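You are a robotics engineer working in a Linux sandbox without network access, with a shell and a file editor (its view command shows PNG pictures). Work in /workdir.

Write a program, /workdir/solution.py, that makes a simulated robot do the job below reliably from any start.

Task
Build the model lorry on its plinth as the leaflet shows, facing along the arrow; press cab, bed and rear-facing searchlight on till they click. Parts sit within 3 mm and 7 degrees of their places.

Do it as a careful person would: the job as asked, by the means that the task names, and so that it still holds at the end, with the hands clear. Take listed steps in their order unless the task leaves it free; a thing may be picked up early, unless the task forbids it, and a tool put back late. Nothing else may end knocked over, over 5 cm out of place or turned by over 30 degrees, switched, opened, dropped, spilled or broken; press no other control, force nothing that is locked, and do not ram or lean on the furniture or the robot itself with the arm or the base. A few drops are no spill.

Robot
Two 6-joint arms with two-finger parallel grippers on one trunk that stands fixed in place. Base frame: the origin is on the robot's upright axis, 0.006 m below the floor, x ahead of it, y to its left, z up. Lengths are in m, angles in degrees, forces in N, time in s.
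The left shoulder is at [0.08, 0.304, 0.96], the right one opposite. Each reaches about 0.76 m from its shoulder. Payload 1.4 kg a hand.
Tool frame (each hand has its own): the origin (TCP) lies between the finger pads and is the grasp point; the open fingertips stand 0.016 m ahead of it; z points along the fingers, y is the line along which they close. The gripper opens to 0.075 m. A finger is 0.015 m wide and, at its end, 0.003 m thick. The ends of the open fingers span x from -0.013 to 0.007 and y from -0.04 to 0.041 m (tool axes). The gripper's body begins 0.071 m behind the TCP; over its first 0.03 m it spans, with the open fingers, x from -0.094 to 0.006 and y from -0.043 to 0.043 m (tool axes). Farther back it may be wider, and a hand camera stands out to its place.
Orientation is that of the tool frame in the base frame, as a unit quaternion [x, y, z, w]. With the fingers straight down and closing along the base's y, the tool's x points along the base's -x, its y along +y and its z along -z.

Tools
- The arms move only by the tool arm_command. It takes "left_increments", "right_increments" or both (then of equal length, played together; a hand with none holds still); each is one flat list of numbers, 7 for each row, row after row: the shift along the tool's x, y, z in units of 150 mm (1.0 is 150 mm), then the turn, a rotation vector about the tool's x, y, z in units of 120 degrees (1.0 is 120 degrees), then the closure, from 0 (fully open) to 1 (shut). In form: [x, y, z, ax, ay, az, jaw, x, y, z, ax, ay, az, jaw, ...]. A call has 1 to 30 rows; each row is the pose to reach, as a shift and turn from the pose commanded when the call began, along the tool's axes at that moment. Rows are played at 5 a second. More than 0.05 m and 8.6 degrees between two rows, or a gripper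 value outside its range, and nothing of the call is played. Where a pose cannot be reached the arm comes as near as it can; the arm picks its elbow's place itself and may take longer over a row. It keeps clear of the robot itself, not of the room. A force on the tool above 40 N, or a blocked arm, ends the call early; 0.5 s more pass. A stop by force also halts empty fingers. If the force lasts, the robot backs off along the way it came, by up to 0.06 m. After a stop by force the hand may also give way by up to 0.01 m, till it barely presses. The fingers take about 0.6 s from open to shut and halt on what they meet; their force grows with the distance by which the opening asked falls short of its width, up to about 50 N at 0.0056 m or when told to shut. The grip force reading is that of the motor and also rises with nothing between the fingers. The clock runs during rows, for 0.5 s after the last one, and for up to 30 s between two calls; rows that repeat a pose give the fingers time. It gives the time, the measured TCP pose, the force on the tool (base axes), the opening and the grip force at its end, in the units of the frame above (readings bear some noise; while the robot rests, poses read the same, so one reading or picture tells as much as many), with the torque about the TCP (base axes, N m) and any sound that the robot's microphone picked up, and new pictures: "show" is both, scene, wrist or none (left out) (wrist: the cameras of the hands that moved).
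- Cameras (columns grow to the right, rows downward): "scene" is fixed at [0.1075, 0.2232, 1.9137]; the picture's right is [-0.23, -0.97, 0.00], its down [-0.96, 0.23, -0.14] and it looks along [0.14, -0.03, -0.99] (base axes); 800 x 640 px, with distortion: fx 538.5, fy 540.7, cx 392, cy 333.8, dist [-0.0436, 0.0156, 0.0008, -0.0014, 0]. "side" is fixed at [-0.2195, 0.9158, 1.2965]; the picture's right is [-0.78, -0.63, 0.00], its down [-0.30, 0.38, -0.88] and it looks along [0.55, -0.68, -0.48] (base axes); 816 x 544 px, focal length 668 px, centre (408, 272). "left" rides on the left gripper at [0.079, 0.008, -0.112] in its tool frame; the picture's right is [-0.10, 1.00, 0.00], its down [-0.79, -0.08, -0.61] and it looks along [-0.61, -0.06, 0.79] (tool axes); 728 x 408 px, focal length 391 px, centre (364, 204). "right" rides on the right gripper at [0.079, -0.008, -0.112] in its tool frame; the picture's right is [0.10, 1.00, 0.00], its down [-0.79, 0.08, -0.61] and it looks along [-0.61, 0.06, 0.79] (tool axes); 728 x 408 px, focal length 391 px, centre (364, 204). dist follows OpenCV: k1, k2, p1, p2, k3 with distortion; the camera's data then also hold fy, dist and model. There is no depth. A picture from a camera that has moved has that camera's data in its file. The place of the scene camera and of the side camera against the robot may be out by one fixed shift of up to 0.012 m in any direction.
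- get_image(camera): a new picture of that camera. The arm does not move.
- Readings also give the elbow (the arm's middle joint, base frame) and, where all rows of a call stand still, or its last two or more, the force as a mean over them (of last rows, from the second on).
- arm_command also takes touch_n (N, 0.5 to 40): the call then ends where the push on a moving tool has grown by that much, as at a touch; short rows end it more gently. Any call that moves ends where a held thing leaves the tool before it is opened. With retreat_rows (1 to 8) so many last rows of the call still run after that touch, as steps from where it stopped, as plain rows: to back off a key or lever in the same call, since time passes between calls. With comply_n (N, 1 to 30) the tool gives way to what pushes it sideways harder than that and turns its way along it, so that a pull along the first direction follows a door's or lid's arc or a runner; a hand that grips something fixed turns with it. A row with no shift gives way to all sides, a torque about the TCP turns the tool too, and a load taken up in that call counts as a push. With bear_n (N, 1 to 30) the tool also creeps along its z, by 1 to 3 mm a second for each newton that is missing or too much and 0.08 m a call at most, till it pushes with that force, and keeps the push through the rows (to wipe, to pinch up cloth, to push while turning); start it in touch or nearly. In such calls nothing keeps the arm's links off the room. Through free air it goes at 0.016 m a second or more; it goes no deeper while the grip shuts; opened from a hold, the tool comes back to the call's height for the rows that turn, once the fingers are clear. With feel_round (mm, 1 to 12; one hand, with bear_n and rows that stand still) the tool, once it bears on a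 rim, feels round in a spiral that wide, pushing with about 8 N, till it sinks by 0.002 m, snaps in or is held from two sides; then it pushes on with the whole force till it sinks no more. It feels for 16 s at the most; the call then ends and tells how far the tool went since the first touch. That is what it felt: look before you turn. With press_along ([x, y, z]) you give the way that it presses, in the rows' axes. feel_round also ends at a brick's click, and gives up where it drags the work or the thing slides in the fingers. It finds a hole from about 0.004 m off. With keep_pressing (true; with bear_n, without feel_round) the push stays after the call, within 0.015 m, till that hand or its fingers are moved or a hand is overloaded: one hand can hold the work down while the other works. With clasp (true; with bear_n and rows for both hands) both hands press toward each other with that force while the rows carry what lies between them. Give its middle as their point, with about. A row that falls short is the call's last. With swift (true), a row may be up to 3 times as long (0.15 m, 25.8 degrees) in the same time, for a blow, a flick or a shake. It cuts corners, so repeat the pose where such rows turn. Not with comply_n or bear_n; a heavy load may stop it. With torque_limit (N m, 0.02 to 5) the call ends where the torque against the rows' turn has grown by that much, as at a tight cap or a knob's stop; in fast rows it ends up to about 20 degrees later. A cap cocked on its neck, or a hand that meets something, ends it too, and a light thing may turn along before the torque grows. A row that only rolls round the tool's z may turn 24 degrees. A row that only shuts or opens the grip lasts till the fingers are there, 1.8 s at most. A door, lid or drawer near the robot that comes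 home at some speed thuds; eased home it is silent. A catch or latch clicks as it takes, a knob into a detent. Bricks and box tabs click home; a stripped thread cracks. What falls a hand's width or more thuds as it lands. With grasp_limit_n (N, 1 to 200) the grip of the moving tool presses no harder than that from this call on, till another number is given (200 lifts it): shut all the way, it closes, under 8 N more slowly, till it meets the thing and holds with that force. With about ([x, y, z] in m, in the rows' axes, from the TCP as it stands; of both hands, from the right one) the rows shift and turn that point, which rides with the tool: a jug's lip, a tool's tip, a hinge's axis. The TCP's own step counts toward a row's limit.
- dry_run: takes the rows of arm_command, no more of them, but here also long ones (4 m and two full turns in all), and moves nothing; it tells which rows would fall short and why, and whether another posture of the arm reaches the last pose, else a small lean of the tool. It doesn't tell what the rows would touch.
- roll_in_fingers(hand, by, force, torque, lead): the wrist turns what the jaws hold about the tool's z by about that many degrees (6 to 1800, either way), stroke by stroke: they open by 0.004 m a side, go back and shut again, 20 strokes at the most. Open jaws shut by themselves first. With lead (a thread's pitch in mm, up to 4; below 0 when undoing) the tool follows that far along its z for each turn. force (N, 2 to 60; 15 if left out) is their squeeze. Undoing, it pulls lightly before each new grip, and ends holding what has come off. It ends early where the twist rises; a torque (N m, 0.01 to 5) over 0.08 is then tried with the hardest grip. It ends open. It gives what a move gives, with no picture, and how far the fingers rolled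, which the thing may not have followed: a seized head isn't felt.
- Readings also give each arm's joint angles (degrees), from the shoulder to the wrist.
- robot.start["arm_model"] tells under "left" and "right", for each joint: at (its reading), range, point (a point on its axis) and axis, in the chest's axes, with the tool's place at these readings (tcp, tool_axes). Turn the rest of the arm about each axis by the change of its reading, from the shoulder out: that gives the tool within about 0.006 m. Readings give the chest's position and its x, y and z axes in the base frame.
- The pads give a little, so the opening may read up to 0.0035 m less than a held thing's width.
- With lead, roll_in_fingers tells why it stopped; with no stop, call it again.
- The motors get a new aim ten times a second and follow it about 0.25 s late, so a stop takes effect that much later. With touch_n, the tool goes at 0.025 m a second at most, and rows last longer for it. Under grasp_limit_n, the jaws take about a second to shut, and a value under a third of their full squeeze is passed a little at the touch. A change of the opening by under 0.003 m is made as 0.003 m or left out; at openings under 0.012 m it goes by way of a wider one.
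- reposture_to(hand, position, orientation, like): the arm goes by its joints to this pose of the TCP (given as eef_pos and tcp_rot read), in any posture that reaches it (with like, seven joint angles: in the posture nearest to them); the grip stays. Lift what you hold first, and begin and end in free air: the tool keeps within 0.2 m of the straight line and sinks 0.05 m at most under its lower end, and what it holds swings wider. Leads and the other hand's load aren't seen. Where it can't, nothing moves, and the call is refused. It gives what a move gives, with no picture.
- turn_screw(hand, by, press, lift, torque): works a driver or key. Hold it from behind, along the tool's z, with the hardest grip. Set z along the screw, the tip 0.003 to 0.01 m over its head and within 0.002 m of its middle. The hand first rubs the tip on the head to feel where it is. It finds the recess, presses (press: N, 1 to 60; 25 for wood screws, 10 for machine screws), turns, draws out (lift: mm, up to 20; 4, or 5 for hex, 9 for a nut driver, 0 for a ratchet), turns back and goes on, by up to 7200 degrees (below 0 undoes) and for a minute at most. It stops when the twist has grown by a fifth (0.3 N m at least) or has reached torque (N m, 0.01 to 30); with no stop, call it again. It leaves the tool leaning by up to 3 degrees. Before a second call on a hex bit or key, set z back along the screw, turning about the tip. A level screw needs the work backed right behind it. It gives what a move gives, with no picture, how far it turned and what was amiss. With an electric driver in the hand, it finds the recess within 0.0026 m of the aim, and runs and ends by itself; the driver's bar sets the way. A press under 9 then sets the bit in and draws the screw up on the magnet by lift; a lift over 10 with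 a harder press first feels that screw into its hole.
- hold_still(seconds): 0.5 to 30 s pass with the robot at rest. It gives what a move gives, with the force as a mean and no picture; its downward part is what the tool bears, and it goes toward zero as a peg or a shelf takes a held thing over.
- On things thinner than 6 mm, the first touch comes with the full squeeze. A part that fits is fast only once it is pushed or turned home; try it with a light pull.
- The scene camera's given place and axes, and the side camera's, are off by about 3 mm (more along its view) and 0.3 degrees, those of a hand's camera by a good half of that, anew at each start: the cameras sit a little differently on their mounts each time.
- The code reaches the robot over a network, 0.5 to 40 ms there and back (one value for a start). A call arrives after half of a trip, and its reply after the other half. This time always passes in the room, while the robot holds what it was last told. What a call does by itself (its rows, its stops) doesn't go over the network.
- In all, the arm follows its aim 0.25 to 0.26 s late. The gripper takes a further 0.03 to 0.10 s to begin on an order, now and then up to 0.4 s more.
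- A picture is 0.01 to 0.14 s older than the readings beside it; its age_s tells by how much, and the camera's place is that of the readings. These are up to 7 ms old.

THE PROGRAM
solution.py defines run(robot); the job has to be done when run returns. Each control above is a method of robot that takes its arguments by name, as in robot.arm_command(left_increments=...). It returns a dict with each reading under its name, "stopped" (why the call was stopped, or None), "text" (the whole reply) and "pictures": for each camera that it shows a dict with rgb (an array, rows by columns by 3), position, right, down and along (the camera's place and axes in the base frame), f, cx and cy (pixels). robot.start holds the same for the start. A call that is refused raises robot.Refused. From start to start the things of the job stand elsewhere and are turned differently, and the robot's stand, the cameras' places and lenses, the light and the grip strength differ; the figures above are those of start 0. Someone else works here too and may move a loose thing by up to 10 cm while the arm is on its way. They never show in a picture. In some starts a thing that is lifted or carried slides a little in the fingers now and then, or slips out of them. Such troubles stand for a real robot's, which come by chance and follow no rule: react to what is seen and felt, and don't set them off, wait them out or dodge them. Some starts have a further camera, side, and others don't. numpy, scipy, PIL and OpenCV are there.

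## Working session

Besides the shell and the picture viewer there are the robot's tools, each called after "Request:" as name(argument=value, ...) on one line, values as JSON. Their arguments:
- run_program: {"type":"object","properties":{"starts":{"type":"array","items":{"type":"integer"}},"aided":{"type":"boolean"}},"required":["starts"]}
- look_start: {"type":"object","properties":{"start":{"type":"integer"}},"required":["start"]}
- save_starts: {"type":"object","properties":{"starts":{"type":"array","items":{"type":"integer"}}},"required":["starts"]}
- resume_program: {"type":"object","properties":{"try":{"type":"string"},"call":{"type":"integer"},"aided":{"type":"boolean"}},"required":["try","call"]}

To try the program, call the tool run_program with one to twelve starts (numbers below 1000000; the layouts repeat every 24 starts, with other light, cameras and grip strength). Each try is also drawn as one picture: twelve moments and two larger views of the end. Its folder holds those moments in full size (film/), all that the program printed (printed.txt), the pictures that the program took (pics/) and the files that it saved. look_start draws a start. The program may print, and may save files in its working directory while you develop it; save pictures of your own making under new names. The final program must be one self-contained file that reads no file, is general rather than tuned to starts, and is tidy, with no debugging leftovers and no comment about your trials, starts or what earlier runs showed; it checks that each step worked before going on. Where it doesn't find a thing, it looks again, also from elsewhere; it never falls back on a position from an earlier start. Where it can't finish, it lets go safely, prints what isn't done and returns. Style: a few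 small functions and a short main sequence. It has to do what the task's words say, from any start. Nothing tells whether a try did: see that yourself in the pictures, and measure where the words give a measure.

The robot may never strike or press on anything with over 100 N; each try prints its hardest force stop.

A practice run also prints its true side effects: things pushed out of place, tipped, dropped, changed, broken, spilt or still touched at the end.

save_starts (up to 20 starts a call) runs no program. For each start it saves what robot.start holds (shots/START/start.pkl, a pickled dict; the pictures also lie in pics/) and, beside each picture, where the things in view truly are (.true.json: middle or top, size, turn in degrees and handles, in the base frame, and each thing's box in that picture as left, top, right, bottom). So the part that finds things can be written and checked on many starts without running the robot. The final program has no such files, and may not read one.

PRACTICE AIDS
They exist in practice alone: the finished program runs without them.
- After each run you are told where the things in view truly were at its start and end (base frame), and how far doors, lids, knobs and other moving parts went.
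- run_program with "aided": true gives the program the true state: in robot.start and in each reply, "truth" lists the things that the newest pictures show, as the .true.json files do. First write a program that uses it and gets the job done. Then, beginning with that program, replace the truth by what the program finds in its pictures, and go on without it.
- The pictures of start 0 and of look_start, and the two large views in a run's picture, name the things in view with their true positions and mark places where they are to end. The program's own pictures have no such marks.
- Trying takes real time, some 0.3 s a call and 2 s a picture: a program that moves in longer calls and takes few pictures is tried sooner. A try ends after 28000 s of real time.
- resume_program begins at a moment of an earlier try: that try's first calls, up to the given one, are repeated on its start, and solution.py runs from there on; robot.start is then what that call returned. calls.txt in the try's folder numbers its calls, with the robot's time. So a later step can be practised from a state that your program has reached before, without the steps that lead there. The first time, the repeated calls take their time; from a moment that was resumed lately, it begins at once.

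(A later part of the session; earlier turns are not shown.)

```bash
cd /workdir && cat src/d_frames.py src/f_bench.py
```

```text
# ---------------------------------------------------------------- what is known, and how well

class Belief:
    """One Kalman filter over the poses of all things, the cameras' mounts and the arms' errors."""

    def __init__(self):
        self.cov, self.frames = np.zeros((0, 0)), []

    def add(self, cov):
        self.cov = block_diag(self.cov, cov)
        return slice(len(self.cov) - len(cov), len(self.cov))

    def fade(self, slot, kept, cov):
        self.cov[slot] *= kept
        self.cov[:, slot] *= kept
        self.cov[slot, slot] += cov

    def relative(self, frame, other):
        """How the errors move a frame as seen from another, and the covariance of that step."""
        H = frame.motion(frame.T[:3, 3]) - other.motion(frame.T[:3, 3])
        return H, H @ self.cov @ H.T

    def absorb(self, H, info, pull, noise):
        gain = self.cov @ H.T @ np.linalg.inv(np.eye(len(H)) + info @ (H @ self.cov @ H.T + noise))
        self.cov -= gain @ info @ H @ self.cov
        self.cov = (self.cov + self.cov.T) / 2
        for frame in self.frames:
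            frame.correct(gain @ pull)


class Frame:
    """An uncertain pose that rides on a parent frame."""

    def __init__(self, belief, parent, local, cov):
        self.belief, self.parent, self.local, self.slot = belief, parent, local, belief.add(cov)
        belief.frames.append(self)

    @property
    def carrier(self):
        return self.parent.T if self.parent else SAME

    @property
    def T(self):
        return self.carrier @ self.local

    def motion(self, pivot):
        H = self.parent.motion(pivot) if self.parent else np.zeros((6, len(self.belief.cov)))
        H[:, self.slot] += lever(pivot - self.T[:3, 3]) @ np.kron(np.eye(2), self.carrier[:3, :3])
        return H

    def correct(self, errors):
        self.local = nudged(self.local, errors[self.slot])

    def loosen(self, cov):
        self.belief.fade(self.slot, 1, cov)

    def attach(self, parent, T, cov):
        self.parent, self.local = parent, inv(parent.T) @ T
        self.belief.fade(self.slot, 0, cov)


@contextlib.contextmanager
def supposing(places):
    """For the while, frames have these (parent, local pose) pairs."""
    kept = {frame: (frame.parent, frame.local) for frame in places}
    try:
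        for frame, place in places.items():
            frame.parent, frame.local = place
        yield
    finally:
        for frame, place in kept.items():
            frame.parent, frame.local = place


class Thing(Frame):
    """A thing of some kind; it has no parent while its place is unknown."""

    def __init__(self, belief, kind):
        super().__init__(belief, None, SAME, np.zeros((6, 6)))
        self.kind, self.shape, self.name = kind, kind.shape, kind.name

    @property
    def centre(self):
        return apply(self.T, self.shape.hull.centre)

    @property
    def corners(self):
        return apply(self.T, self.shape.hull.points)

    def like(self, T):
        """Of the poses that look the same as its own, the one that is turned most like T."""
        poses = self.T @ self.kind.twins
        return poses[np.einsum("nij,ij->n", poses[:, :3, :3], T[:3, :3]).argmax()]

    @property
    def rest(self):
        """The way of lying that is nearest to its pose."""
        return max(self.kind.rests, key=lambda rest: ((self.T @ self.kind.twins)[:, 2, :3] @ rest[2, :3]).max())


# ---------------------------------------------------------------- the bench

SIDE_BOARD, TAIL_BOARD = board("side board", 100), board("tail board", 67)
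MODEL_ERROR = spread(0.12, 0.08)
ARM_DOUBT = spread(4, 0.7)
PLACE_DOUBT = spread((4, 4, 2), (2, 2, 5))


class Bench:
    """The robot and the things on its table."""

    def __init__(self, robot):
        self.robot, self.belief = robot, Belief()
        self.arms = [Arm(self.belief, robot, side) for side in ("left", "right")]
        self.overhead = Frame(self.belief, None, Picture(robot.start["pictures"]["scene"]).T, spread(7, 0.3))
        self.table = Frame(self.belief, None, shift(0, 0, 740), spread((0, 0, 12), 0))
        kinds = [plinth(), leaflet(), bottle(), chassis(), bed(), block(), cab(), spare(), *[axle()] * 3, bonnet(),
                 radiator(), searchlight(), SIDE_BOARD, SIDE_BOARD, TAIL_BOARD]
        self.things = [Thing(self.belief, kind) for kind in kinds]
        self.ground = None

    def all(self, name):
        return [thing for thing in self.things if thing.name == name]

    def __getitem__(self, name):
        return self.all(name)[0]

    def other(self, arm):
        return self.arms[arm is self.arms[0]]

    def on(self, frame):
        return [thing for thing in self.things if thing.parent is frame]

    def on_table(self, thing):
        return thing.parent is self.table and thing.corners[:, 2].min() < self.table.T[2, 3] + 6

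    def bodies(self, without=()):
        things = [(thing.shape, thing.T) for thing in self.things if thing.parent and thing not in without]
        return things + [(STAND, SAME)] + [body for arm in self.arms if arm not in without for body in arm.bodies()]

    def snap(self, arm=None):
        name = arm.side if arm else "scene"
        data = self.robot.get_image(camera=name)["pictures"][name]
        trace("snap", self, name)
        return Picture(data, arm.camera if arm else self.overhead)

    def group(self, thing):
        """The shapes to look for, which include what sits fast on the thing, and all other bodies."""
        riders = self.on(thing) if thing.name in ("slotted block", "chassis") else []
        return [(thing.shape, SAME)] + [(t.shape, t.local) for t in riders], self.bodies([thing] + riders)

    def see(self, picture, thing, doubt, blame=None, least=0.42):
        """Measures a thing near where it is expected, or as far off as the doubt in it (or in `blame`) allows.

        Returns whether it is there, or None where too little of it would show.
        """
        (members, others), blame = self.group(thing), blame or thing
        H, cov = self.belief.relative(thing, picture.frame)
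        fit = Fit(picture, members, thing.T, cov + 4 * MODEL_ERROR, others)
        step = between(thing.T, fit.T)
        surprised = step @ fit.prior @ step > 18
        if fit.count >= 60 and (surprised or fit.score < 0.75):
            axes = np.kron(np.eye(2), blame.carrier[:3, :3])
            other = Fit(picture, members, thing.T, cov + axes @ doubt @ axes.T, others)
            if other.score > max(fit.score + (-0.02 if surprised else 0.04 + 10 / fit.count), least + 15 / fit.count):
                fit, cov = other, cov + axes @ doubt @ axes.T
                blame.loosen(doubt)
                trace("doubted")
        trace("see", picture, thing, fit, (members, others))
        if fit.count >= 30 and fit.score >= least:
            ray = 0.004 * np.r_[thing.centre - picture.eye, 0, 0, 0]
            noise = MODEL_ERROR + np.outer(ray, ray) + 0.003 * np.diag(cov.diagonal())
            self.belief.absorb(H, fit.info, np.linalg.solve(fit.cov, between(thing.T, fit.T)), noise)
            return True
        return False if fit.count >= 60 else None

    def find(self, picture, thing, rests, around=None, least=0.3):
        """Searches the table, or the part of it around a point, for a thing that lies in one of these ways."""
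        search = (LeafletSearch if thing.name == "leaflet" else Search)(picture, *self.group(thing))
        size = thing.shape.hull.radius
        x, y = ((60, 950), both(800)) if around is None else (both(30, c) for c in around[:2])
        step = max(5, size / 14)
        grid = np.stack(np.meshgrid(np.arange(*x, step), np.arange(*y, step), [self.table.T[2, 3]]), -1)
        spots = grid.reshape(-1, 3)
        _, explained, visible = search.at(search.sight(spots + apply(rests[0], thing.shape.hull.centre)).reshape(3, len(grid), -1))
        spots = spots[(visible & (explained < 0.85)).ravel() | (size > 200)]
        guesses = [search.climb(T, lying(step, 9), 100) for rest in rests if len(spots) for T in search.sweep(rest, spots, 12)]
        guesses = [search.polish(T) for T, _ in sorted(guesses, key=lambda guess: -guess[1])[:4 + len(rests)]]
        T, score = max(guesses, key=lambda guess: guess[1], default=(SAME, 0))
        trace("find", picture, thing, T, score, guesses)
        if score >= least:
            thing.attach(self.table, T, lying(200, 20))
            H, _ = self.belief.relative(thing, picture.frame)
            self.belief.absorb(H, np.linalg.inv(spread((2, 2, 300), (30, 30, 3))), np.zeros(6), MODEL_ERROR)
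        return score >= least
```

```bash
cd /workdir && cat src/i_work.py src/z_main.py
```

```text
# ---------------------------------------------------------------- handling the parts

SLIDE = spread((4, 0.3, 4), (1, 8, 1))


class Seat:
    """Where a part belongs on its carrier, and how it gets there.

    It enters `depth` above its place, by an opening of half length `span` that lies `foot` above its
    own origin, and has to be aimed within about `within`. It comes down `aside` of a close neighbour.
    One that has to click may be pressed on at `button`.
    """

    def __init__(self, name, carrier, local, depth, span, foot=0.0, within=0.55, aside=0, button=None):
        self.name, self.carrier, self.local, self.depth, self.span = name, carrier, local, depth, span
        self.foot, self.within, self.aside, self.button = foot, within, aside, button
        self.part, self.clicked, self.earlier = None, False, []

    @property
    def T(self):
        return self.carrier.T @ self.local

    @property
    def filled(self):
        return bool(self.part) and self.part.parent is self.carrier

    @property
    def done(self):
        return self.filled and (self.clicked or not self.button)

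    def outlook(self, bench):
        """What each hold will cost at the pick and at the seat, once the parts before this one are on."""
        with supposing({seat.part: (seat.carrier, seat.local) for seat in self.earlier}):
            last = grip_costs(bench, self.part, self.T @ self.part.kind.twins, holds_of(bench, self.part))[0]
            return pick_costs(bench, self.part)[0], last

    def effort(self, first, last):
        """The cost of the easiest way here; a board does not stand by itself for a change of grip."""
        return np.minimum((first + last).min(-1), first.min(-1) + last.min() + (np.inf if "board" in self.name else 10))

    def miss(self, part):
        """The step from the seat to the part, in the carrier's axes."""
        return between(self.local, inv(self.carrier.T) @ part.like(self.T))

    def holds(self, part, mm, degrees):
        miss = self.miss(part)
        return norm(miss[:3] - (0, 0, bool(self.button and not self.clicked))) < mm and np.degrees(norm(miss[3:])) < degrees


def leaflet_steps(bench):
    base, frame, bed_ = bench["plinth"], bench["chassis"], bench["bed"]
    seats = [*[Seat("axle", base, shift(x, 0, 21), 1.5, 30, -21, 0.6) for x in (AXLES[0], AXLES[2], AXLES[1])],
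             Seat("chassis", base, shift(0, 0, 40.4), 12, 80, -25, 0.7),
             Seat("bonnet", frame, shift(75.9), 8.1, 20),
             Seat("radiator", frame, shift(107.4), 8.1, 20, aside=1),
             Seat("cab", frame, shift(28.3), 8.1, 20, aside=-1, button=(0, 0, 66)),
             Seat("bed", frame, shift(-58), 8.1, 30, aside=-1, button=(-2, 0, 16.1)),
             Seat("spare wheel", bed_, shift(-18.55, 0, 23.1), 18.4, 3, -7),
             *[Seat("side board", bed_, shift(2.85, y, 30.1), 16, 50, -14, aside=-1) for y in both(40.25)],
             Seat("tail board", bed_, shift(-54, 0, 30.1) @ turn(Z, 90), 16, 33, -14),
             Seat("searchlight", bed_, shift(23.65, 0, 32), 8.3, 12, button=(0, 0, 59))]
    for k, seat in enumerate(seats):
        seat.earlier = seats[:k]
        left = [thing for thing in bench.all(seat.name) if all(thing is not other.part for other in seats)]
        seat.part = min(left, key=lambda thing: norm(thing.centre - apply(base.T, seat.local[:3, 3])))
    return seats


def backward(tool):
    """Directions in which open fingers can leave a part."""
    return [-(tool @ turn(Y, angle))[:3, 2] for angle in (0, 30, -30)]


def tolerance(mm, degrees):
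    return np.linalg.inv(np.sqrt(spread(mm, degrees)))


def see_held(bench, arm, part, picture):
    """Measures how a part sits in the fingers."""
    if arm.gap < 1:
        raise Trouble(f"the {part.name} slipped out")
    part.loosen(spread((0.15, 0.03, 0.15), (0.1, 0.4, 0.1)))
    return bench.see(picture, part, SLIDE)


def pick(bench, part, move):
    """Brings the open fingers round a part, watching it on the way, and lifts it."""
    arm, hold = move.arm, inv(part.T) @ move.start @ move.grip.tool
    park(bench, bench.other(arm))
    arm.opening = move.grip.opening
    arm.open_to(arm.opening)
    outside = way_out(bench, arm, part.T @ hold, backward(part.T @ hold))
    travel(bench, arm, joints_for(arm.base, outside))
    for goal, mm in ((inv(part.T) @ outside, (3, 2, 5)), (hold, (2, 1.5, 2)), (hold, (1.8, 1.2, 1.8))):
        picture = bench.snap(arm)
        if part.parent is bench["slotted block"]:
            bench.see(picture, part.parent, PLACE_DOUBT)
        if bench.see(picture, part, PLACE_DOUBT, least=0.35) is False:
            raise Trouble(f"the {part.name} is not where it was")
        if apart(arm.T, part.T @ goal)[0] > 8:
            arm.glide(part.T @ goal, 6)
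        arm.settle(part.T @ goal, tolerance(mm, (2, 2.5, 2)) @ np.kron(np.eye(2), arm.T[:3, :3].T), 10)
    arm.open_to(move.grip.width + 3)
    arm.open_to(0)
    trace("gripped", arm.gap, move.grip.width, between(hold, inv(part.T) @ arm.T) * DEG)
    if not -4 < arm.gap - move.grip.width < 3:
        raise Trouble(f"the grip on the {part.name} failed")
    planned = inv(move.grip.tool)
    local = nudged(planned, between(planned, inv(arm.T) @ part.like(arm.T @ planned)) * (1, 0, 1, 0, 1, 0))
    part.attach(arm, arm.T @ local, spread((0.6, 1.2, 0.6), 1.2))
    arm.glide(way_out(bench, arm, arm.T, [Z]), 5)
    see_held(bench, arm, part, bench.snap(arm))


def see_carrier(bench, arm, seat, picture):
    """Measures what a part is to sit on; the lorry has a little play on its plinth."""
    if seat.carrier is bench.table:
        return None
    if seat.carrier in (bench["chassis"], bench["bed"]):
        bench["chassis"].loosen(spread((0.3, 0.25, 0.02), (0.02, 0.02, 0.12)))
    return bench.see(picture, seat.carrier, ARM_DOUBT, arm)


def measure(bench, eyes, part, seat):
    """Sees the held part and its carrier together, with the camera of its own hand and of the one that watches."""
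    for arm in eyes:
        picture = bench.snap(arm)
        if arm is part.parent:
            see_held(bench, arm, part, picture)
        see_carrier(bench, arm, seat, picture)
        if arm is not part.parent:
            bench.see(picture, part, SLIDE + ARM_DOUBT / 4)


def hover(arm, part, seat, tool):
    """Settles just above the seat's entry, on the arc by which the shoulder will lower the part."""
    entry = shift(0, 0, seat.depth) @ tool
    foot = seat.T[:3, 3] + (seat.depth + seat.foot) * Z
    arc = arm.jacobian(arm.joints, foot)[:3, 1]
    shear = np.eye(6)
    shear[:2, 2] = -arc[:2] / arc[2]
    tilt = min(2.2, 90 / part.shape.hull.radius)
    weights = tolerance((seat.within, seat.within, 2.2), (tilt, tilt, np.degrees(seat.within / seat.span)))
    return arm.settle(shift(*3.5 * arc / arc[2]) @ entry, weights @ shear @ lever(foot - entry[:3, 3]))


def push(force, sway=0.0):
    """Forces that grow to a downward push and then sway round."""
    rising = [(0, 0, -force * k / 4) for k in (0, 0.5, 1, 2, 3, 4)]
    circling = [(sway * np.cos(a), sway * np.sin(a), -force) for a in np.arange(8 if sway else 0) * np.pi / 4]
    return np.array(rising + circling + rising[-1:])


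def lower(arm, part, seat, tool):
    """Lowers the hovering part, shakes it where it catches, and pushes it lightly once it has entered."""
    trace("hover", seat.miss(part) * DEG)
    arm.sink(seat.miss(part)[2] - seat.depth + 3)
    trace("sunk", seat.miss(part) * DEG)
    if seat.miss(part)[2] > max(seat.depth - 3, 1):
        arm.sink(6, shaking=seat.depth > 0)
        trace("shaken", seat.miss(part) * DEG)
    for force in (5, 7):
        if 1.5 < seat.miss(part)[2] < seat.depth - 2:
            arm.bear(tool, push(force, 1.5))
            trace("bore", seat.miss(part) * DEG)


def insert(bench, arm, part, seat, end):
    """Carries the part over its seat and lowers it in, anew where it lands on the rim; returns the arms that look on."""
    end = min(part.kind.twins, key=lambda twin: apart(seat.T @ twin, end)[1])
    random, eyes = np.random.default_rng(arm.clicks), [arm]

    def tool(x=0.0, y=0.0, z=0.0):
        return shift(*seat.carrier.T[:3, :3] @ (x, y, z)) @ seat.T @ end @ inv(part.local)

    travel(bench, arm, joints_for(arm.base, way_out(bench, arm, tool(*seat.aside, seat.depth), [Z])))
    if seat.depth:
        eyes = post_watcher(bench, arm, tool(z=seat.depth + 4), [part, seat.carrier], apply(seat.T, (seat.depth + seat.foot) * Z))
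    measure(bench, eyes, part, seat)
    for attempt in range(7):
        arm.glide(tool(*np.multiply(seat.aside, attempt == 0) / 2, seat.depth + 6), 5)
        off = random.normal(size=2) * min(0.25 * attempt, 0.9)
        for _ in range(4):
            measure(bench, eyes, part, seat)
            if not hover(arm, part, seat, tool(*off)):
                break
        lower(arm, part, seat, tool())
        measure(bench, eyes, part, seat)
        trace("LOWERED", part.name, attempt, seat.miss(part) * DEG)
        if seat.holds(part, 2.5, 6) if seat.depth else seat.miss(part)[2] < 3:
            return eyes
    raise Trouble(f"the {part.name} does not go in")


def press(arm, most):
    """Pushes down harder and harder, as far as the wrist can, till a click is heard."""
    before, start = arm.clicks, arm.T
    most = min(most, 0.27 / np.abs(arm.jacobian(arm.joints, arm.T[:3, 3])[2] / STIFFNESS).max())
    for low, high in itertools.pairwise(np.linspace(4, most, 7)):
        arm.bear(shift(0, 0, -0.5) @ arm.T, np.linspace(low, high, 4)[:, None] * -Z)
        trace("pressed", high, between(start, arm.T) * DEG, _D.last[arm.side + "_wrist_force"])
        if arm.clicks > before or apart(start, arm.T)[0] > 9:
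            break
    return arm.clicks > before


def press_with_fingertips(bench, seat):
    """Presses on a part that sits in its seat but has not clicked."""
    arm, touch = plan_touch(bench, seat.T @ shift(*seat.button))
    touch = inv(seat.T) @ touch
    park(bench, bench.other(arm))
    arm.opening = 0
    arm.open_to(0)
    travel(bench, arm, joints_for(arm.base, way_out(bench, arm, seat.T @ touch, [Z])))
    for height in (None, 4, 4):
        picture = bench.snap(arm)
        see_carrier(bench, arm, seat, picture)
        bench.see(picture, seat.part, ARM_DOUBT, arm)
        goal = shift(0, 0, height or (arm.T - seat.T @ touch)[2, 3]) @ seat.T @ touch
        if apart(arm.T, goal)[0] > 8:
            arm.glide(goal, 5)
        arm.settle(goal, tolerance((1.2, 1.2, 2.5), 4), 12)
    arm.bear(seat.T @ touch, push(4))
    seat.clicked = press(arm, 36)
    withdraw(bench, arm)


def withdraw(bench, arm):
    """Opens the fingers as far as they were before the grip and takes the hand clear."""
    arm.relax()
    arm.open_to(min(arm.gap + 4, arm.opening))
    arm.open_to(arm.opening)
    arm.glide(way_out(bench, arm, arm.T, backward(arm.T) + [Z]), 5)


def let_go(bench, arm, part):
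    arm.relax()
    part.attach(bench.table, part.T, spread(1, 2))
    withdraw(bench, arm)


def check(bench, eyes, seat):
    """Looks whether the part sits in its seat, and if so makes it one with its carrier."""
    part, seen = seat.part, []
    for arm in eyes:
        picture = bench.snap(arm)
        seen.append([see_carrier(bench, arm, seat, picture), bench.see(picture, part, PLACE_DOUBT + spread((0, 0, 5), 3))])
    trace("PLACED", part.name, seen, seat.miss(part) * DEG)
    if any(map(all, seen)) and seat.holds(part, 2.7, 6.5):
        snug = seat.carrier is bench["chassis"] or seat.button
        part.attach(seat.carrier, seat.T if snug else part.T, spread(0.2, 0.3))


def set_aside(bench, arm, part):
    """Puts a held part down: a board in its slot, anything else on bare table."""
    hold = arm, Grip(inv(part.local), arm.gap, 0)
    arm.glide(way_out(bench, arm, arm.T, [Z]), 5)
    park(bench, bench.other(arm))
    if part in bench.things[-3:]:
        seats = [Seat(part.name, bench["slotted block"], shift(0, 36 * (bench.things[-3:].index(part) - 1), 22), 9.3, 30, -14)]
    else:
        seats = [table_seat(bench, part, T) for T in free_places(bench, part)[0]]
    places = np.array([seat.T for seat in seats]).reshape(-1, 1, 4, 4) @ part.kind.twins
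    (cost,), (end,) = grip_costs(bench, part, places.reshape(-1, 4, 4), [hold])
    if not np.isfinite(cost):
        raise Trouble(f"no place to put the {part.name} down")
    insert(bench, arm, part, min(seats, key=lambda seat: min(sum(apart(seat.T @ twin, end)) for twin in part.kind.twins)), end)
    let_go(bench, arm, part)


def table_seat(bench, part, T):
    return Seat(part.name, bench.table, inv(bench.table.T) @ T, 0, 40, within=4)


def free_hands(bench):
    """After a mishap, empties the hands and takes them clear of things."""
    for arm in bench.arms:
        for part in bench.on(arm):
            if arm.gap < 1:
                part.attach(bench.table, part.T, PLACE_DOUBT)
                part.local, part.parent = part.T, None
            else:
                set_aside(bench, arm, part)
        if clearance(bench, arm, arm.joints[None], arm.gap)[0] < 10:
            withdraw(bench, arm)


def bring(bench, seat):
    """Moves the part into its seat, or to where it can be gripped better."""
    part, move = seat.part, plan(bench, seat.part, seat.T)
    pick(bench, part, move)
    clicks = move.arm.clicks
    eyes = insert(bench, move.arm, part, seat if move.final else table_seat(bench, part, move.end), move.end)
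    if move.final and seat.button:
        seat.clicked = move.arm.clicks > clicks or press(move.arm, 30)
    let_go(bench, move.arm, part)
    if move.final:
        check(bench, eyes, seat)
        park(bench, bench.other(move.arm))


def advance(bench, seat):
    """Does whatever comes next for a seat, going by where its part is seen."""
    if not seat.filled:
        survey(bench)
        arm = inspect(bench, seat.part)
        if seat.holds(seat.part, 12, 20):
            check(bench, [arm], seat)
    if not seat.filled:
        bring(bench, seat)
    if seat.filled and not seat.done:
        press_with_fingertips(bench, seat)


def mount(bench, seat, taken):
    """Keeps at a seat, through mishaps, till its part is on; returns whether it is."""
    loose = [thing for thing in bench.all(seat.name) if thing not in taken]
    seat.part = seat.part or min(loose, key=lambda thing: norm(thing.centre - seat.T[:3, 3]))
    for _ in range(7):
        try:
            free_hands(bench)
            advance(bench, seat)
        except Trouble as trouble:
            trace("TROUBLE", trouble)
            print(f"{seat.name}: {trouble}")
        if seat.done:
            return True
    return False


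def run(robot):
    bench = Bench(robot)
    get_ready(bench)
    seats = leaflet_steps(bench)
    for seat in seats:
        if not mount(bench, seat, [s.part for s in seats]):
            break
    free_hands(bench)
    for arm in bench.arms:
        park(bench, arm)
    print("Not done:", ", ".join(seat.name for seat in seats if not seat.done) or "nothing")
```

```bash
cd /workdir && cat src/e_arm.py src/h_look.py
```

```text
# ---------------------------------------------------------------- the arms

LIMITS = np.radians([[-148, -88, 14, -88, -88, -118], [148, 118, 175, 88, 88, 118]])
AXES = (2, 1, 1, 1, 0, 2)
LINKS = np.array([(0, 0, 0), (20, 0, 0), (0, 0, 264), (-60, 0, 245), (0, 0, 74), (0, 0, 0)], float)
TCP = np.array([44, 0, 166.4])
LINK_WEIGHTS = (14, 10, 4.5, 4, 7.5)
STIFFNESS = np.array([80, 80, 80, 10, 10, 10]) * 1000.0
BACKLASH = np.radians([0.14, 0.02, 0.02, 0.05, 0.05, 0.04])
GIVE = np.array([0.05, 0.04, 0.04, 0.06, 0.06, 0.05])
FRICTION = np.radians([0.3, 1.5, 1.0, 0.7, 0.7, 0.65])
SCATTER = np.radians([0.1, 0.4, 0.25, 0.15, 0.15, 0.15])
FINGER_SECTIONS = [(16, (-7, 5), 3), (0, (-17, 6), 7), (-28, (-38, 7), 12), (-55, (-90, 8), 22), (-69, (-98, 8), 23)]
FINGERS = [Shape([Solid([(x, s * y, z) for z, xs, thick in ends for x in xs for y in (0, thick)], BLACK)
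                  for ends in zip(FINGER_SECTIONS, FINGER_SECTIONS[1:])]) for s in (1, -1)]
HAND = Shape([box((-94, 8), both(48), (-84, -63), BLACK), lathe([(30, -197), (30, -84)], BLACK, shift(-44), 8),
              box((-20, 75), both(10), (-127, -118), BLACK),
              box(both(11), both(19), both(11), BLACK, shift(87.5, 0, -124) @ turn(Y, -38))])
LIMBS = {1: Shape([box(both(40), both(45), (-40, 304), WHITE)]),
         2: Shape([box((-98, -24), both(38), (-10, 280), WHITE), box((-98, 40), both(45), (-40, 70), BLACK)]),
         3: Shape([box((-85, 32), both(36), (-32, 106), BLACK)])}
STAND = Shape([box((-80, 158), both(445), (795, 862), BLACK), box((-85, 5), both(45), (862, 1500), BLACK)]
              + [box(both(42, 60), both(42, y), (862, 960), BLACK) for y in both(300)])


def link_poses(base, joints):
    """Poses of the six links and of the tool, for any array of joint angles."""
    T, poses = shift(*base), []
    for k, axis in enumerate(AXES):
        step = np.tile(shift(*LINKS[k]), joints.shape[:-1] + (1, 1))
        a, b = (axis + 1) % 3, (axis + 2) % 3
        step[..., a, a] = step[..., b, b] = np.cos(joints[..., k])
        step[..., b, a], step[..., a, b] = np.sin(joints[..., k]), -np.sin(joints[..., k])
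        T = T @ step
        poses.append(T)
    return poses + [T @ shift(*TCP)]


def joints_for(base, tools):
    """Joint angles with the elbow up for any array of tool poses; out of reach, the elbow is past its limit."""
    wrist = tools[..., :3, 3] - tools[..., :3, :3] @ TCP - base
    swing = np.arctan2(wrist[..., 1], wrist[..., 0])
    cos, sin = np.cos(swing)[..., None], np.sin(swing)[..., None]
    out, across = cos * tools[..., 0, :3] + sin * tools[..., 1, :3], cos * tools[..., 1, :3] - sin * tools[..., 0, :3]
    pitch = np.arctan2(-out[..., 2], -tools[..., 2, 2]) + np.pi
    r = norm(wrist[..., :2], axis=-1) - LINKS[1, 0] - LINKS[4, 2] * np.sin(pitch)
    z = wrist[..., 2] - LINKS[4, 2] * np.cos(pitch)
    upper, fore = LINKS[2, 2], norm(LINKS[3])
    bend = np.arccos(np.clip((r * r + z * z - upper ** 2 - fore ** 2) / (2 * upper * fore), -1, 1))
    shoulder = np.arctan2(r, z) - np.arctan2(fore * np.sin(bend), upper + fore * np.cos(bend))
    elbow = bend - np.arctan2(LINKS[3, 0], LINKS[3, 2])
    return np.stack([swing, shoulder, elbow, pitch - shoulder - elbow, -np.arcsin(np.clip(across[..., 2], -1, 1)),
                     np.arctan2(across[..., 0], across[..., 1])], -1)


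def twists(links, pivot):
    """The step about the pivot that each joint makes as it turns, as the columns of a matrix."""
    axes = np.stack([link[..., :3, axis] for link, axis in zip(links, AXES)], -2)
    places = np.stack([link[..., :3, 3] for link in links[:6]], -2)
    return np.concatenate([np.cross(axes, pivot[..., None, :] - places), axes], -1).swapaxes(-1, -2)


def weight_torques(links):
    torques = 0
    for k, weight in enumerate(LINK_WEIGHTS, 1):
        middle = (links[k][..., :3, 3] + links[k + 1][..., :3, 3]) / 2
        torques -= weight / 1000 * twists(links, middle)[..., 2, :] * (np.arange(6) <= k)
    return torques


def leeway(joints):
    """Degrees by which each joint stays inside its range."""
    return np.degrees(np.minimum(joints - LIMITS[0], LIMITS[1] - joints))


class Trouble(Exception):
    """A step did not work."""


class Arm(Frame):
    """The frame is the tool's true pose: the read joints, their learnt errors, and a little slack."""
    SLACK = spread(0.8, 0.16)
    SUBSETS = np.array(list(itertools.product((0, 1), repeat=6)))[1:]

    def __init__(self, belief, robot, side):
        super().__init__(belief, None, SAME, self.SLACK)
        self.robot, self.side, self.outward = robot, side, 1 if side == "left" else -1
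        self.base = np.array([60, 300 * self.outward, 960.0])
        sizes = np.r_[np.radians([4, 0.9, 0.9, 2.8, 2.5, 2.8, 0.001, 0.03, 0.03, 0.1, 0.15, 0.2]), 15, 15, 15, np.radians([1, 1.5, 4.5])]
        self.error_slot = belief.add(np.diag(sizes ** 2))
        self.errors = np.r_[np.zeros(6), np.radians([0, 0.03, 0.03, 0.48, 0.4, 0.4]), np.zeros(6)]
        self.friction, self.bias = FRICTION, np.radians([0, -0.25, -0.15, 0, 0, 0])
        self.read = self.aim = self.taken_up = self.reading(robot.start)
        self.jaw, self.opening, self.clicks = 0.0, WIDEST, 0
        self.note(robot.start)
        self.lens = Picture(robot.start["pictures"][side])
        self.camera = Frame(belief, self, inv(link_poses(self.base, self.read)[-1]) @ self.lens.T, spread((1.6, 1.2, 2.2), 0.2))
        self.assume_calibrated()

    def assume_calibrated(self):
        """With the fingers straight down, the errors leave the fingertips within some millimetres of the reading."""
        for x, y in itertools.product((220, 400), (-220, 150)):
            tool = shift(*self.base + (x, y * self.outward, -130)) @ turn(Y, 180)
            joints, H = joints_for(self.base, tool), np.zeros((3, len(self.belief.cov)))
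            H[:, self.error_slot] = self.jacobian(joints, tool[:3, 3])[:3] @ self.misreading(joints)[1]
            self.belief.absorb(H, np.eye(3) / 6 ** 2, -H[:, self.error_slot] @ self.errors / 6 ** 2, np.zeros((3, 3)))

    def misreading(self, joints, towards=1, rounds=2):
        """True less read angles, from the read ones (towards 1) or the true ones (-1), and its slope by the errors.

        The errors are each joint's zero, its sag under weight, and a shift and turn of the whole arm. The joints
        stand in for that shift and turn, but by no more than a limit, which tells near full stretch.
        """
        sag = np.eye(6) * weight_torques(link_poses(self.base, joints))[..., None]
        own, whole = self.errors[:6] + sag @ self.errors[6:12], 0
        for _ in range(rounds):
            links = link_poses(self.base, np.maximum(joints + towards * whole / 2 + min(towards, 0) * own, LIMITS[0] + 0.03))
            slope = np.linalg.inv(twists(links, self.base))
            whole = slope @ self.errors[12:]
            size = np.maximum(norm(whole, axis=-1, keepdims=True) / 0.19, 1)
            whole = whole / size
        unit = whole * (size > 1) / 0.19
        slope = (slope - unit[..., None] * (unit[..., None, :] @ slope)) / size[..., None]
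        return own + whole, np.concatenate([np.eye(6) + 0 * sag, sag, slope], -1)

    def room(self, joints):
        """Degrees by which both the true and the read angles stay inside their ranges."""
        room = leeway(joints)
        some = room.min(-1) > 0
        room[some] = np.minimum(room[some], leeway(joints[some] - self.misreading(joints[some], -1, 1)[0]))
        return room

    def jacobian(self, joints, pivot):
        return twists(link_poses(self.base, joints), pivot)

    def reading(self, reply):
        """The joint angles, refined by the finer reading of the tool."""
        get = lambda name: np.array(reply[f"{self.side}_{name}"])
        mirror = np.array([-self.outward, 1, 1, 1, -self.outward, -self.outward])
        read = np.radians(get("joint angles")[[0, 1, 3, 4, 5, 6]] - (0, 0, 0, 0, 90, 0)) * mirror
        tool = pose(Rotation.from_quat(get("tcp_rot")).as_matrix(), 1000 * get("eef_pos"))
        J = self.jacobian(read, tool[:3, 3])
        weighted = J.T @ np.linalg.inv(spread(0.13, 0.045))
        miss = between(link_poses(self.base, read)[-1], tool)
        return read + np.linalg.solve(weighted @ J + np.eye(6) / np.radians(0.035) ** 2, weighted @ miss)

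    def note(self, reply):
        read = self.reading(reply)
        kept = np.exp(-(np.degrees(norm(read - self.read)) + 0.2) / 50)
        self.local = nudged(SAME, kept * between(SAME, self.local))
        self.belief.fade(self.slot, kept, (1 - kept ** 2) * self.SLACK)
        coasted = np.abs(read - self.read) > 0.08
        self.read, self.gap = read, 1000 * float(reply[f"{self.side}_finger_gap"])
        self.taken_up = np.where(coasted, read, np.clip(self.taken_up, read - BACKLASH, read + BACKLASH))
        self.clicks += any(sound in reply["text"].partition("heard")[2] for sound in ("snap", "click"))
        trace("note", self, reply)
        self.correct(np.zeros(len(self.belief.cov)))

    def correct(self, errors):
        super().correct(errors)
        self.errors = self.errors + errors[self.error_slot]
        self.misread, self.terms = self.misreading(self.read)
        self.joints = self.taken_up - GIVE * (self.aim - self.read) + self.misread
        self.links = link_poses(self.base, self.joints)

    @property
    def carrier(self):
        return self.links[-1]

    def motion(self, pivot):
        H = super().motion(pivot)
        H[:, self.error_slot] = self.jacobian(self.joints, pivot) @ self.terms
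        return H

    @contextlib.contextmanager
    def imagined_at(self, tool):
        links, self.links = self.links, link_poses(self.base, joints_for(self.base, tool))
        try:
            yield
        finally:
            self.links = links

    def bodies(self):
        fingers = [(finger, self.T @ shift(0, s * self.gap / 2)) for finger, s in zip(FINGERS, (1, -1))]
        return fingers + [(HAND, self.T)] + [(shape, self.links[k]) for k, shape in LIMBS.items()]

    def play(self, aims):
        """Sends joint aims as rows of tool poses, with more rows where the steps are too long."""
        rows = [self.aim]
        for aim in np.clip(aims, LIMITS[0] + 0.005, LIMITS[1] - 0.005):
            mm, degrees = apart(*link_poses(self.base, np.array([rows[-1], aim]))[-1])
            rows += list(np.linspace(rows[-1], aim, int(max(mm / 42, degrees / 7.5, np.abs(aim - rows[-1]).max() / 0.14)) + 2)[1:])
        for first in range(0, len(rows) - 1, 30):
            tools = link_poses(self.base, np.array(rows[first:first + 31]))[-1]
            steps = [np.r_[T[:3, 3] / 150, np.degrees(rotvec(T)) / 120, self.jaw] for T in inv(tools[0]) @ tools[1:]]
            reply = self.robot.arm_command(**{f"{self.side}_increments": np.ravel(steps).tolist()})
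            self.aim = self.reading(reply) if reply["stopped"] else rows[first + len(steps)]
            self.note(reply)
            if reply["stopped"]:
                raise Trouble(f"the {self.side} arm was stopped: {reply['stopped']}")

    def lead(self, reads, ahead):
        """Leads the joints through these readings, each one ahead of its friction, and then takes the load off."""
        ways = np.tanh(np.diff(np.r_[[self.read], reads], axis=0) / np.radians(0.04))
        aims = reads + self.bias + ways * ahead
        self.play([*aims, aims[-1], reads[-1] + self.bias])

    def follow(self, path):
        self.lead(path - self.misreading(path, -1)[0], 0.85 * self.friction)

    def glide(self, goal, step=10):
        """Moves the tool along a straight line."""
        start, way = self.T, between(self.T, goal)
        count = int(max(norm(way[:3]), 150 * norm(way[3:])) / step) + 1
        path = joints_for(self.base, np.array([nudged(start, way * (k + 1) / count) for k in range(count)]) @ inv(self.local))
        if leeway(path).min() < -4:
            raise Trouble(f"the {self.side} arm does not reach")
        self.follow(path)

    def settle(self, goal, weights, tries=25):
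        """Steps as few joints as will do till the weighted miss is below 1; returns the number of steps."""
        extra = np.zeros(6)
        for count in range(tries):
            miss = weights @ between(self.T, goal)
            trace("settle", miss)
            if norm(miss) < 1 + 0.04 * count:
                break
            A = (weights @ self.jacobian(self.joints, self.T[:3, 3])) * self.SUBSETS[:, None]
            steps = np.linalg.pinv(A) @ miss
            left = norm(miss - np.einsum("sij,sj->si", A, steps), axis=1) + (leeway(self.read + 1.2 * steps) < 1).any(1)
            step = steps[(norm(A * SCATTER, axis=(1, 2)) + left + 20 * np.maximum(left - 0.75 - 0.03 * count, 0)).argmin()]
            step, before = np.clip(step, -0.06, 0.06) * (np.abs(step) > 1e-6), self.read
            step += (step != 0) * (self.taken_up - self.read + np.sign(step) * BACKLASH)
            self.lead([before + step], self.friction + extra)
            trace("data", self.side, step, self.read - before, self.bias, self.friction, extra)
            stuck = np.abs(self.read - before) < 0.3 * np.abs(step)
            short = np.clip(before + step - self.read + np.sign(step) * extra, -0.01, 0.01) * (step != 0) * ~stuck
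            self.bias = np.clip(self.bias + 0.25 * short, -0.6 * FRICTION, 0.6 * FRICTION)
            self.friction = np.clip(self.friction + 0.2 * short * np.sign(step), FRICTION / 2, FRICTION * 2)
            extra = np.where(stuck, np.minimum(extra + 0.2 * self.friction, FRICTION), 0)
        return count

    def sink(self, mm, shaking=False):
        """Lowers the tool by the shoulder alone, so that its way is known exactly."""
        aim = self.read + self.bias
        aim[1] += mm / abs(self.jacobian(self.joints, self.T[:3, 3])[2, 1]) + self.friction[1]
        wobble = [(0, 0, 0, np.cos(a), np.sin(a), np.sin(2 * a)) for a in np.arange(8 if shaking else 0) * np.pi / 4]
        self.play([*np.linspace(self.aim, aim, 5)[2:], *[aim + 2 * self.friction * w for w in wobble], aim])

    def bear(self, goal, forces):
        """Aims at the goal and pushes on what is there with each of the forces in turn."""
        way = joints_for(self.base, goal @ inv(self.local)) - self.joints
        share = np.minimum(np.arange(1, len(forces) + 1) / min(len(forces), 4), 1)[:, None]
        push = forces @ self.jacobian(self.joints, apply(self.T, (-1, 0, 8)))[:3] / STIFFNESS
        unloaded = self.joints - self.misread
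        self.play(unloaded + self.bias + share * way + np.tanh(way / np.radians(0.2)) * self.friction + (1 + GIVE) * push)

    def relax(self):
        for _ in range(1 + (np.abs(self.aim - self.read).max() > 0.08)):
            self.play(np.linspace(self.aim, self.read + self.bias - GIVE * (self.aim - self.read), 4)[1:])

    def open_to(self, gap):
        jaw = float(np.clip(1 - gap / WIDEST, 0, 1))
        if jaw != self.jaw:
            self.jaw = jaw
            self.play([self.aim] * 2)


# ---------------------------------------------------------------- moving about and looking

def travel(bench, arm, joints, margin=18):
    if np.abs(joints - arm.joints).max() > 0.01:
        arm.follow(route(bench, arm, joints, margin)[::-2][::-1])


def park(bench, arm, swing=105, margin=25):
    joints = np.radians([swing * arm.outward, -15, 115, 72, 0, 0])
    if np.abs(joints - arm.joints).max() > 0.1:
        travel(bench, arm, joints, margin)


def survey(bench):
    """Checks from overhead that the loose things are still in their places, and finds those that are not."""
    for arm in bench.arms:
        park(bench, arm, margin=25 if bench.ground is not None else 50)
    picture = bench.snap()
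    for thing in bench.things[3:]:
        if bench.on_table(thing) and Search(picture, *bench.group(thing)).climb(thing.T, lying(4, 3), 60)[1] < 0.1:
            trace("gone", thing.name)
            bench.find(picture, thing, [thing.rest], least=0.2) or bench.find(picture, thing, thing.kind.rests, least=0.2)
    for thing in bench.things[0 if bench.ground is None else 3:]:
        rests = thing.kind.rests[:1] if bench.ground is None else thing.kind.rests
        if not thing.parent and bench.find(picture, thing, rests, least=0.2):
            for board_, y in zip(bench.things[-3:], (-36, 0, 36)) if thing.name == "slotted block" else ():
                board_.attach(thing, thing.T @ shift(0, y, 22), spread((1, 0.5, 0.3), (3, 0.3, 0.5)))


def inspect(bench, thing):
    """Measures a thing with the nearer hand's camera, and returns that arm."""
    if not thing.parent:
        raise Trouble(f"the {thing.name} is not to be found")
    arm = min(bench.arms, key=lambda arm: norm(arm.base - thing.centre))
    target, used = thing.parent if thing.parent is bench["slotted block"] else thing, []
    arm.open_to(WIDEST)
    for _ in range(2):
        points = apply(target.T, skin_of(target.kind)[::4])
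        used.append(viewpoints(bench, arm, points, 190 + target.shape.hull.radius / 2,
                               lambda ahead: 6 * np.abs(ahead[:, 2] + 0.8), without=[target], unlike=used)[0])
        travel(bench, arm, used[-1])
        picture = bench.snap(arm)
        if bench.on_table(target) and not any(bench.find(picture, target, rests, target.centre) for rests in ([target.rest], target.kind.rests)):
            continue
        if all(bench.see(picture, t, PLACE_DOUBT) for t in dict.fromkeys((target, thing))):
            return arm
    raise Trouble(f"the {thing.name} is not where it was")


def blur(bench, picture, things, pivot):
    """How uncertain a picture would leave the poses of things against one another, as a step about the pivot."""
    cov = 0
    for thing in things:
        members, others = bench.group(thing)
        edges = Edges(picture, members, thing.T, others, 250)
        J = edges.motion @ lever(thing.T[:3, 3] - pivot)
        cov += np.linalg.inv((J.T * edges.worth ** 2) @ J + np.linalg.inv(spread(1.5, 0.5)))
    return cov


def post_watcher(bench, arm, tool, things, pivot):
    """Brings the other hand's camera to where it adds most to the arm's own view from a tool pose; returns who looks."""
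    other = bench.other(arm)
    with arm.imagined_at(tool):
        own = arm.lens.taken_from(arm.camera.T)
        known, ray = np.linalg.inv(blur(bench, own, things, pivot)), (pivot - own.eye) / norm(pivot - own.eye)
        postures = viewpoints(bench, other, apply(things[0].T, skin_of(things[0].kind)[::3]), 175 + things[0].shape.hull.radius / 2,
                              lambda ahead: 4 * np.abs(ahead[:, 2] + 0.55) + 3 * np.abs(ahead @ ray), 30, things[:1])[:20]
        views = [other.lens.taken_from(T @ other.camera.local) for T in link_poses(other.base, postures)[-1]]
        left = [np.linalg.inv(known + np.linalg.inv(blur(bench, view, things, pivot))).diagonal() @ (1, 1, 0.3, 0, 0, 900) * (1 + 0.05 * rank)
                for rank, view in enumerate(views)]
    for posture in postures[np.argsort(left)]:
        if clearance(bench, other, posture[None], WIDEST)[0] > 22:
            other.open_to(WIDEST)
            travel(bench, other, posture, 22)
            return [arm, other]
    return [arm]


def calibrate(bench, arm):
    """Learns the arm's errors by looking at the plinth in postures that differ from one another."""
    base, used = bench["plinth"], []
    for distance in (330, 280, 240, 240, 240, 280, 280, 280):
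        margin = 55 if len(used) < 2 else 30
        postures = viewpoints(bench, arm, apply(base.T, skin_of(base.kind)[::20] * (1, 1, 0)), distance,
                              lambda ahead: 3 * np.abs(ahead[:, 2] + 0.8), margin, unlike=used)
        travel(bench, arm, postures[0], margin)
        if bench.see(bench.snap(arm), base, 2 * ARM_DOUBT, arm, 0.65):
            used.append(arm.joints)
        if len(used) == 5:
            break
    trace("calibrated", arm.side, np.degrees(arm.errors[:6]), arm.errors[12:] * DEG, bench.table.T[2, 3], base.T[:3, 3])


def get_ready(bench):
    survey(bench)
    corners = np.concatenate([thing.corners for thing in bench.things if thing.parent])
    bench.ground = ConvexHull(corners[:, :2]).equations
    for arm in bench.arms:
        calibrate(bench, arm)
        park(bench, arm)
```

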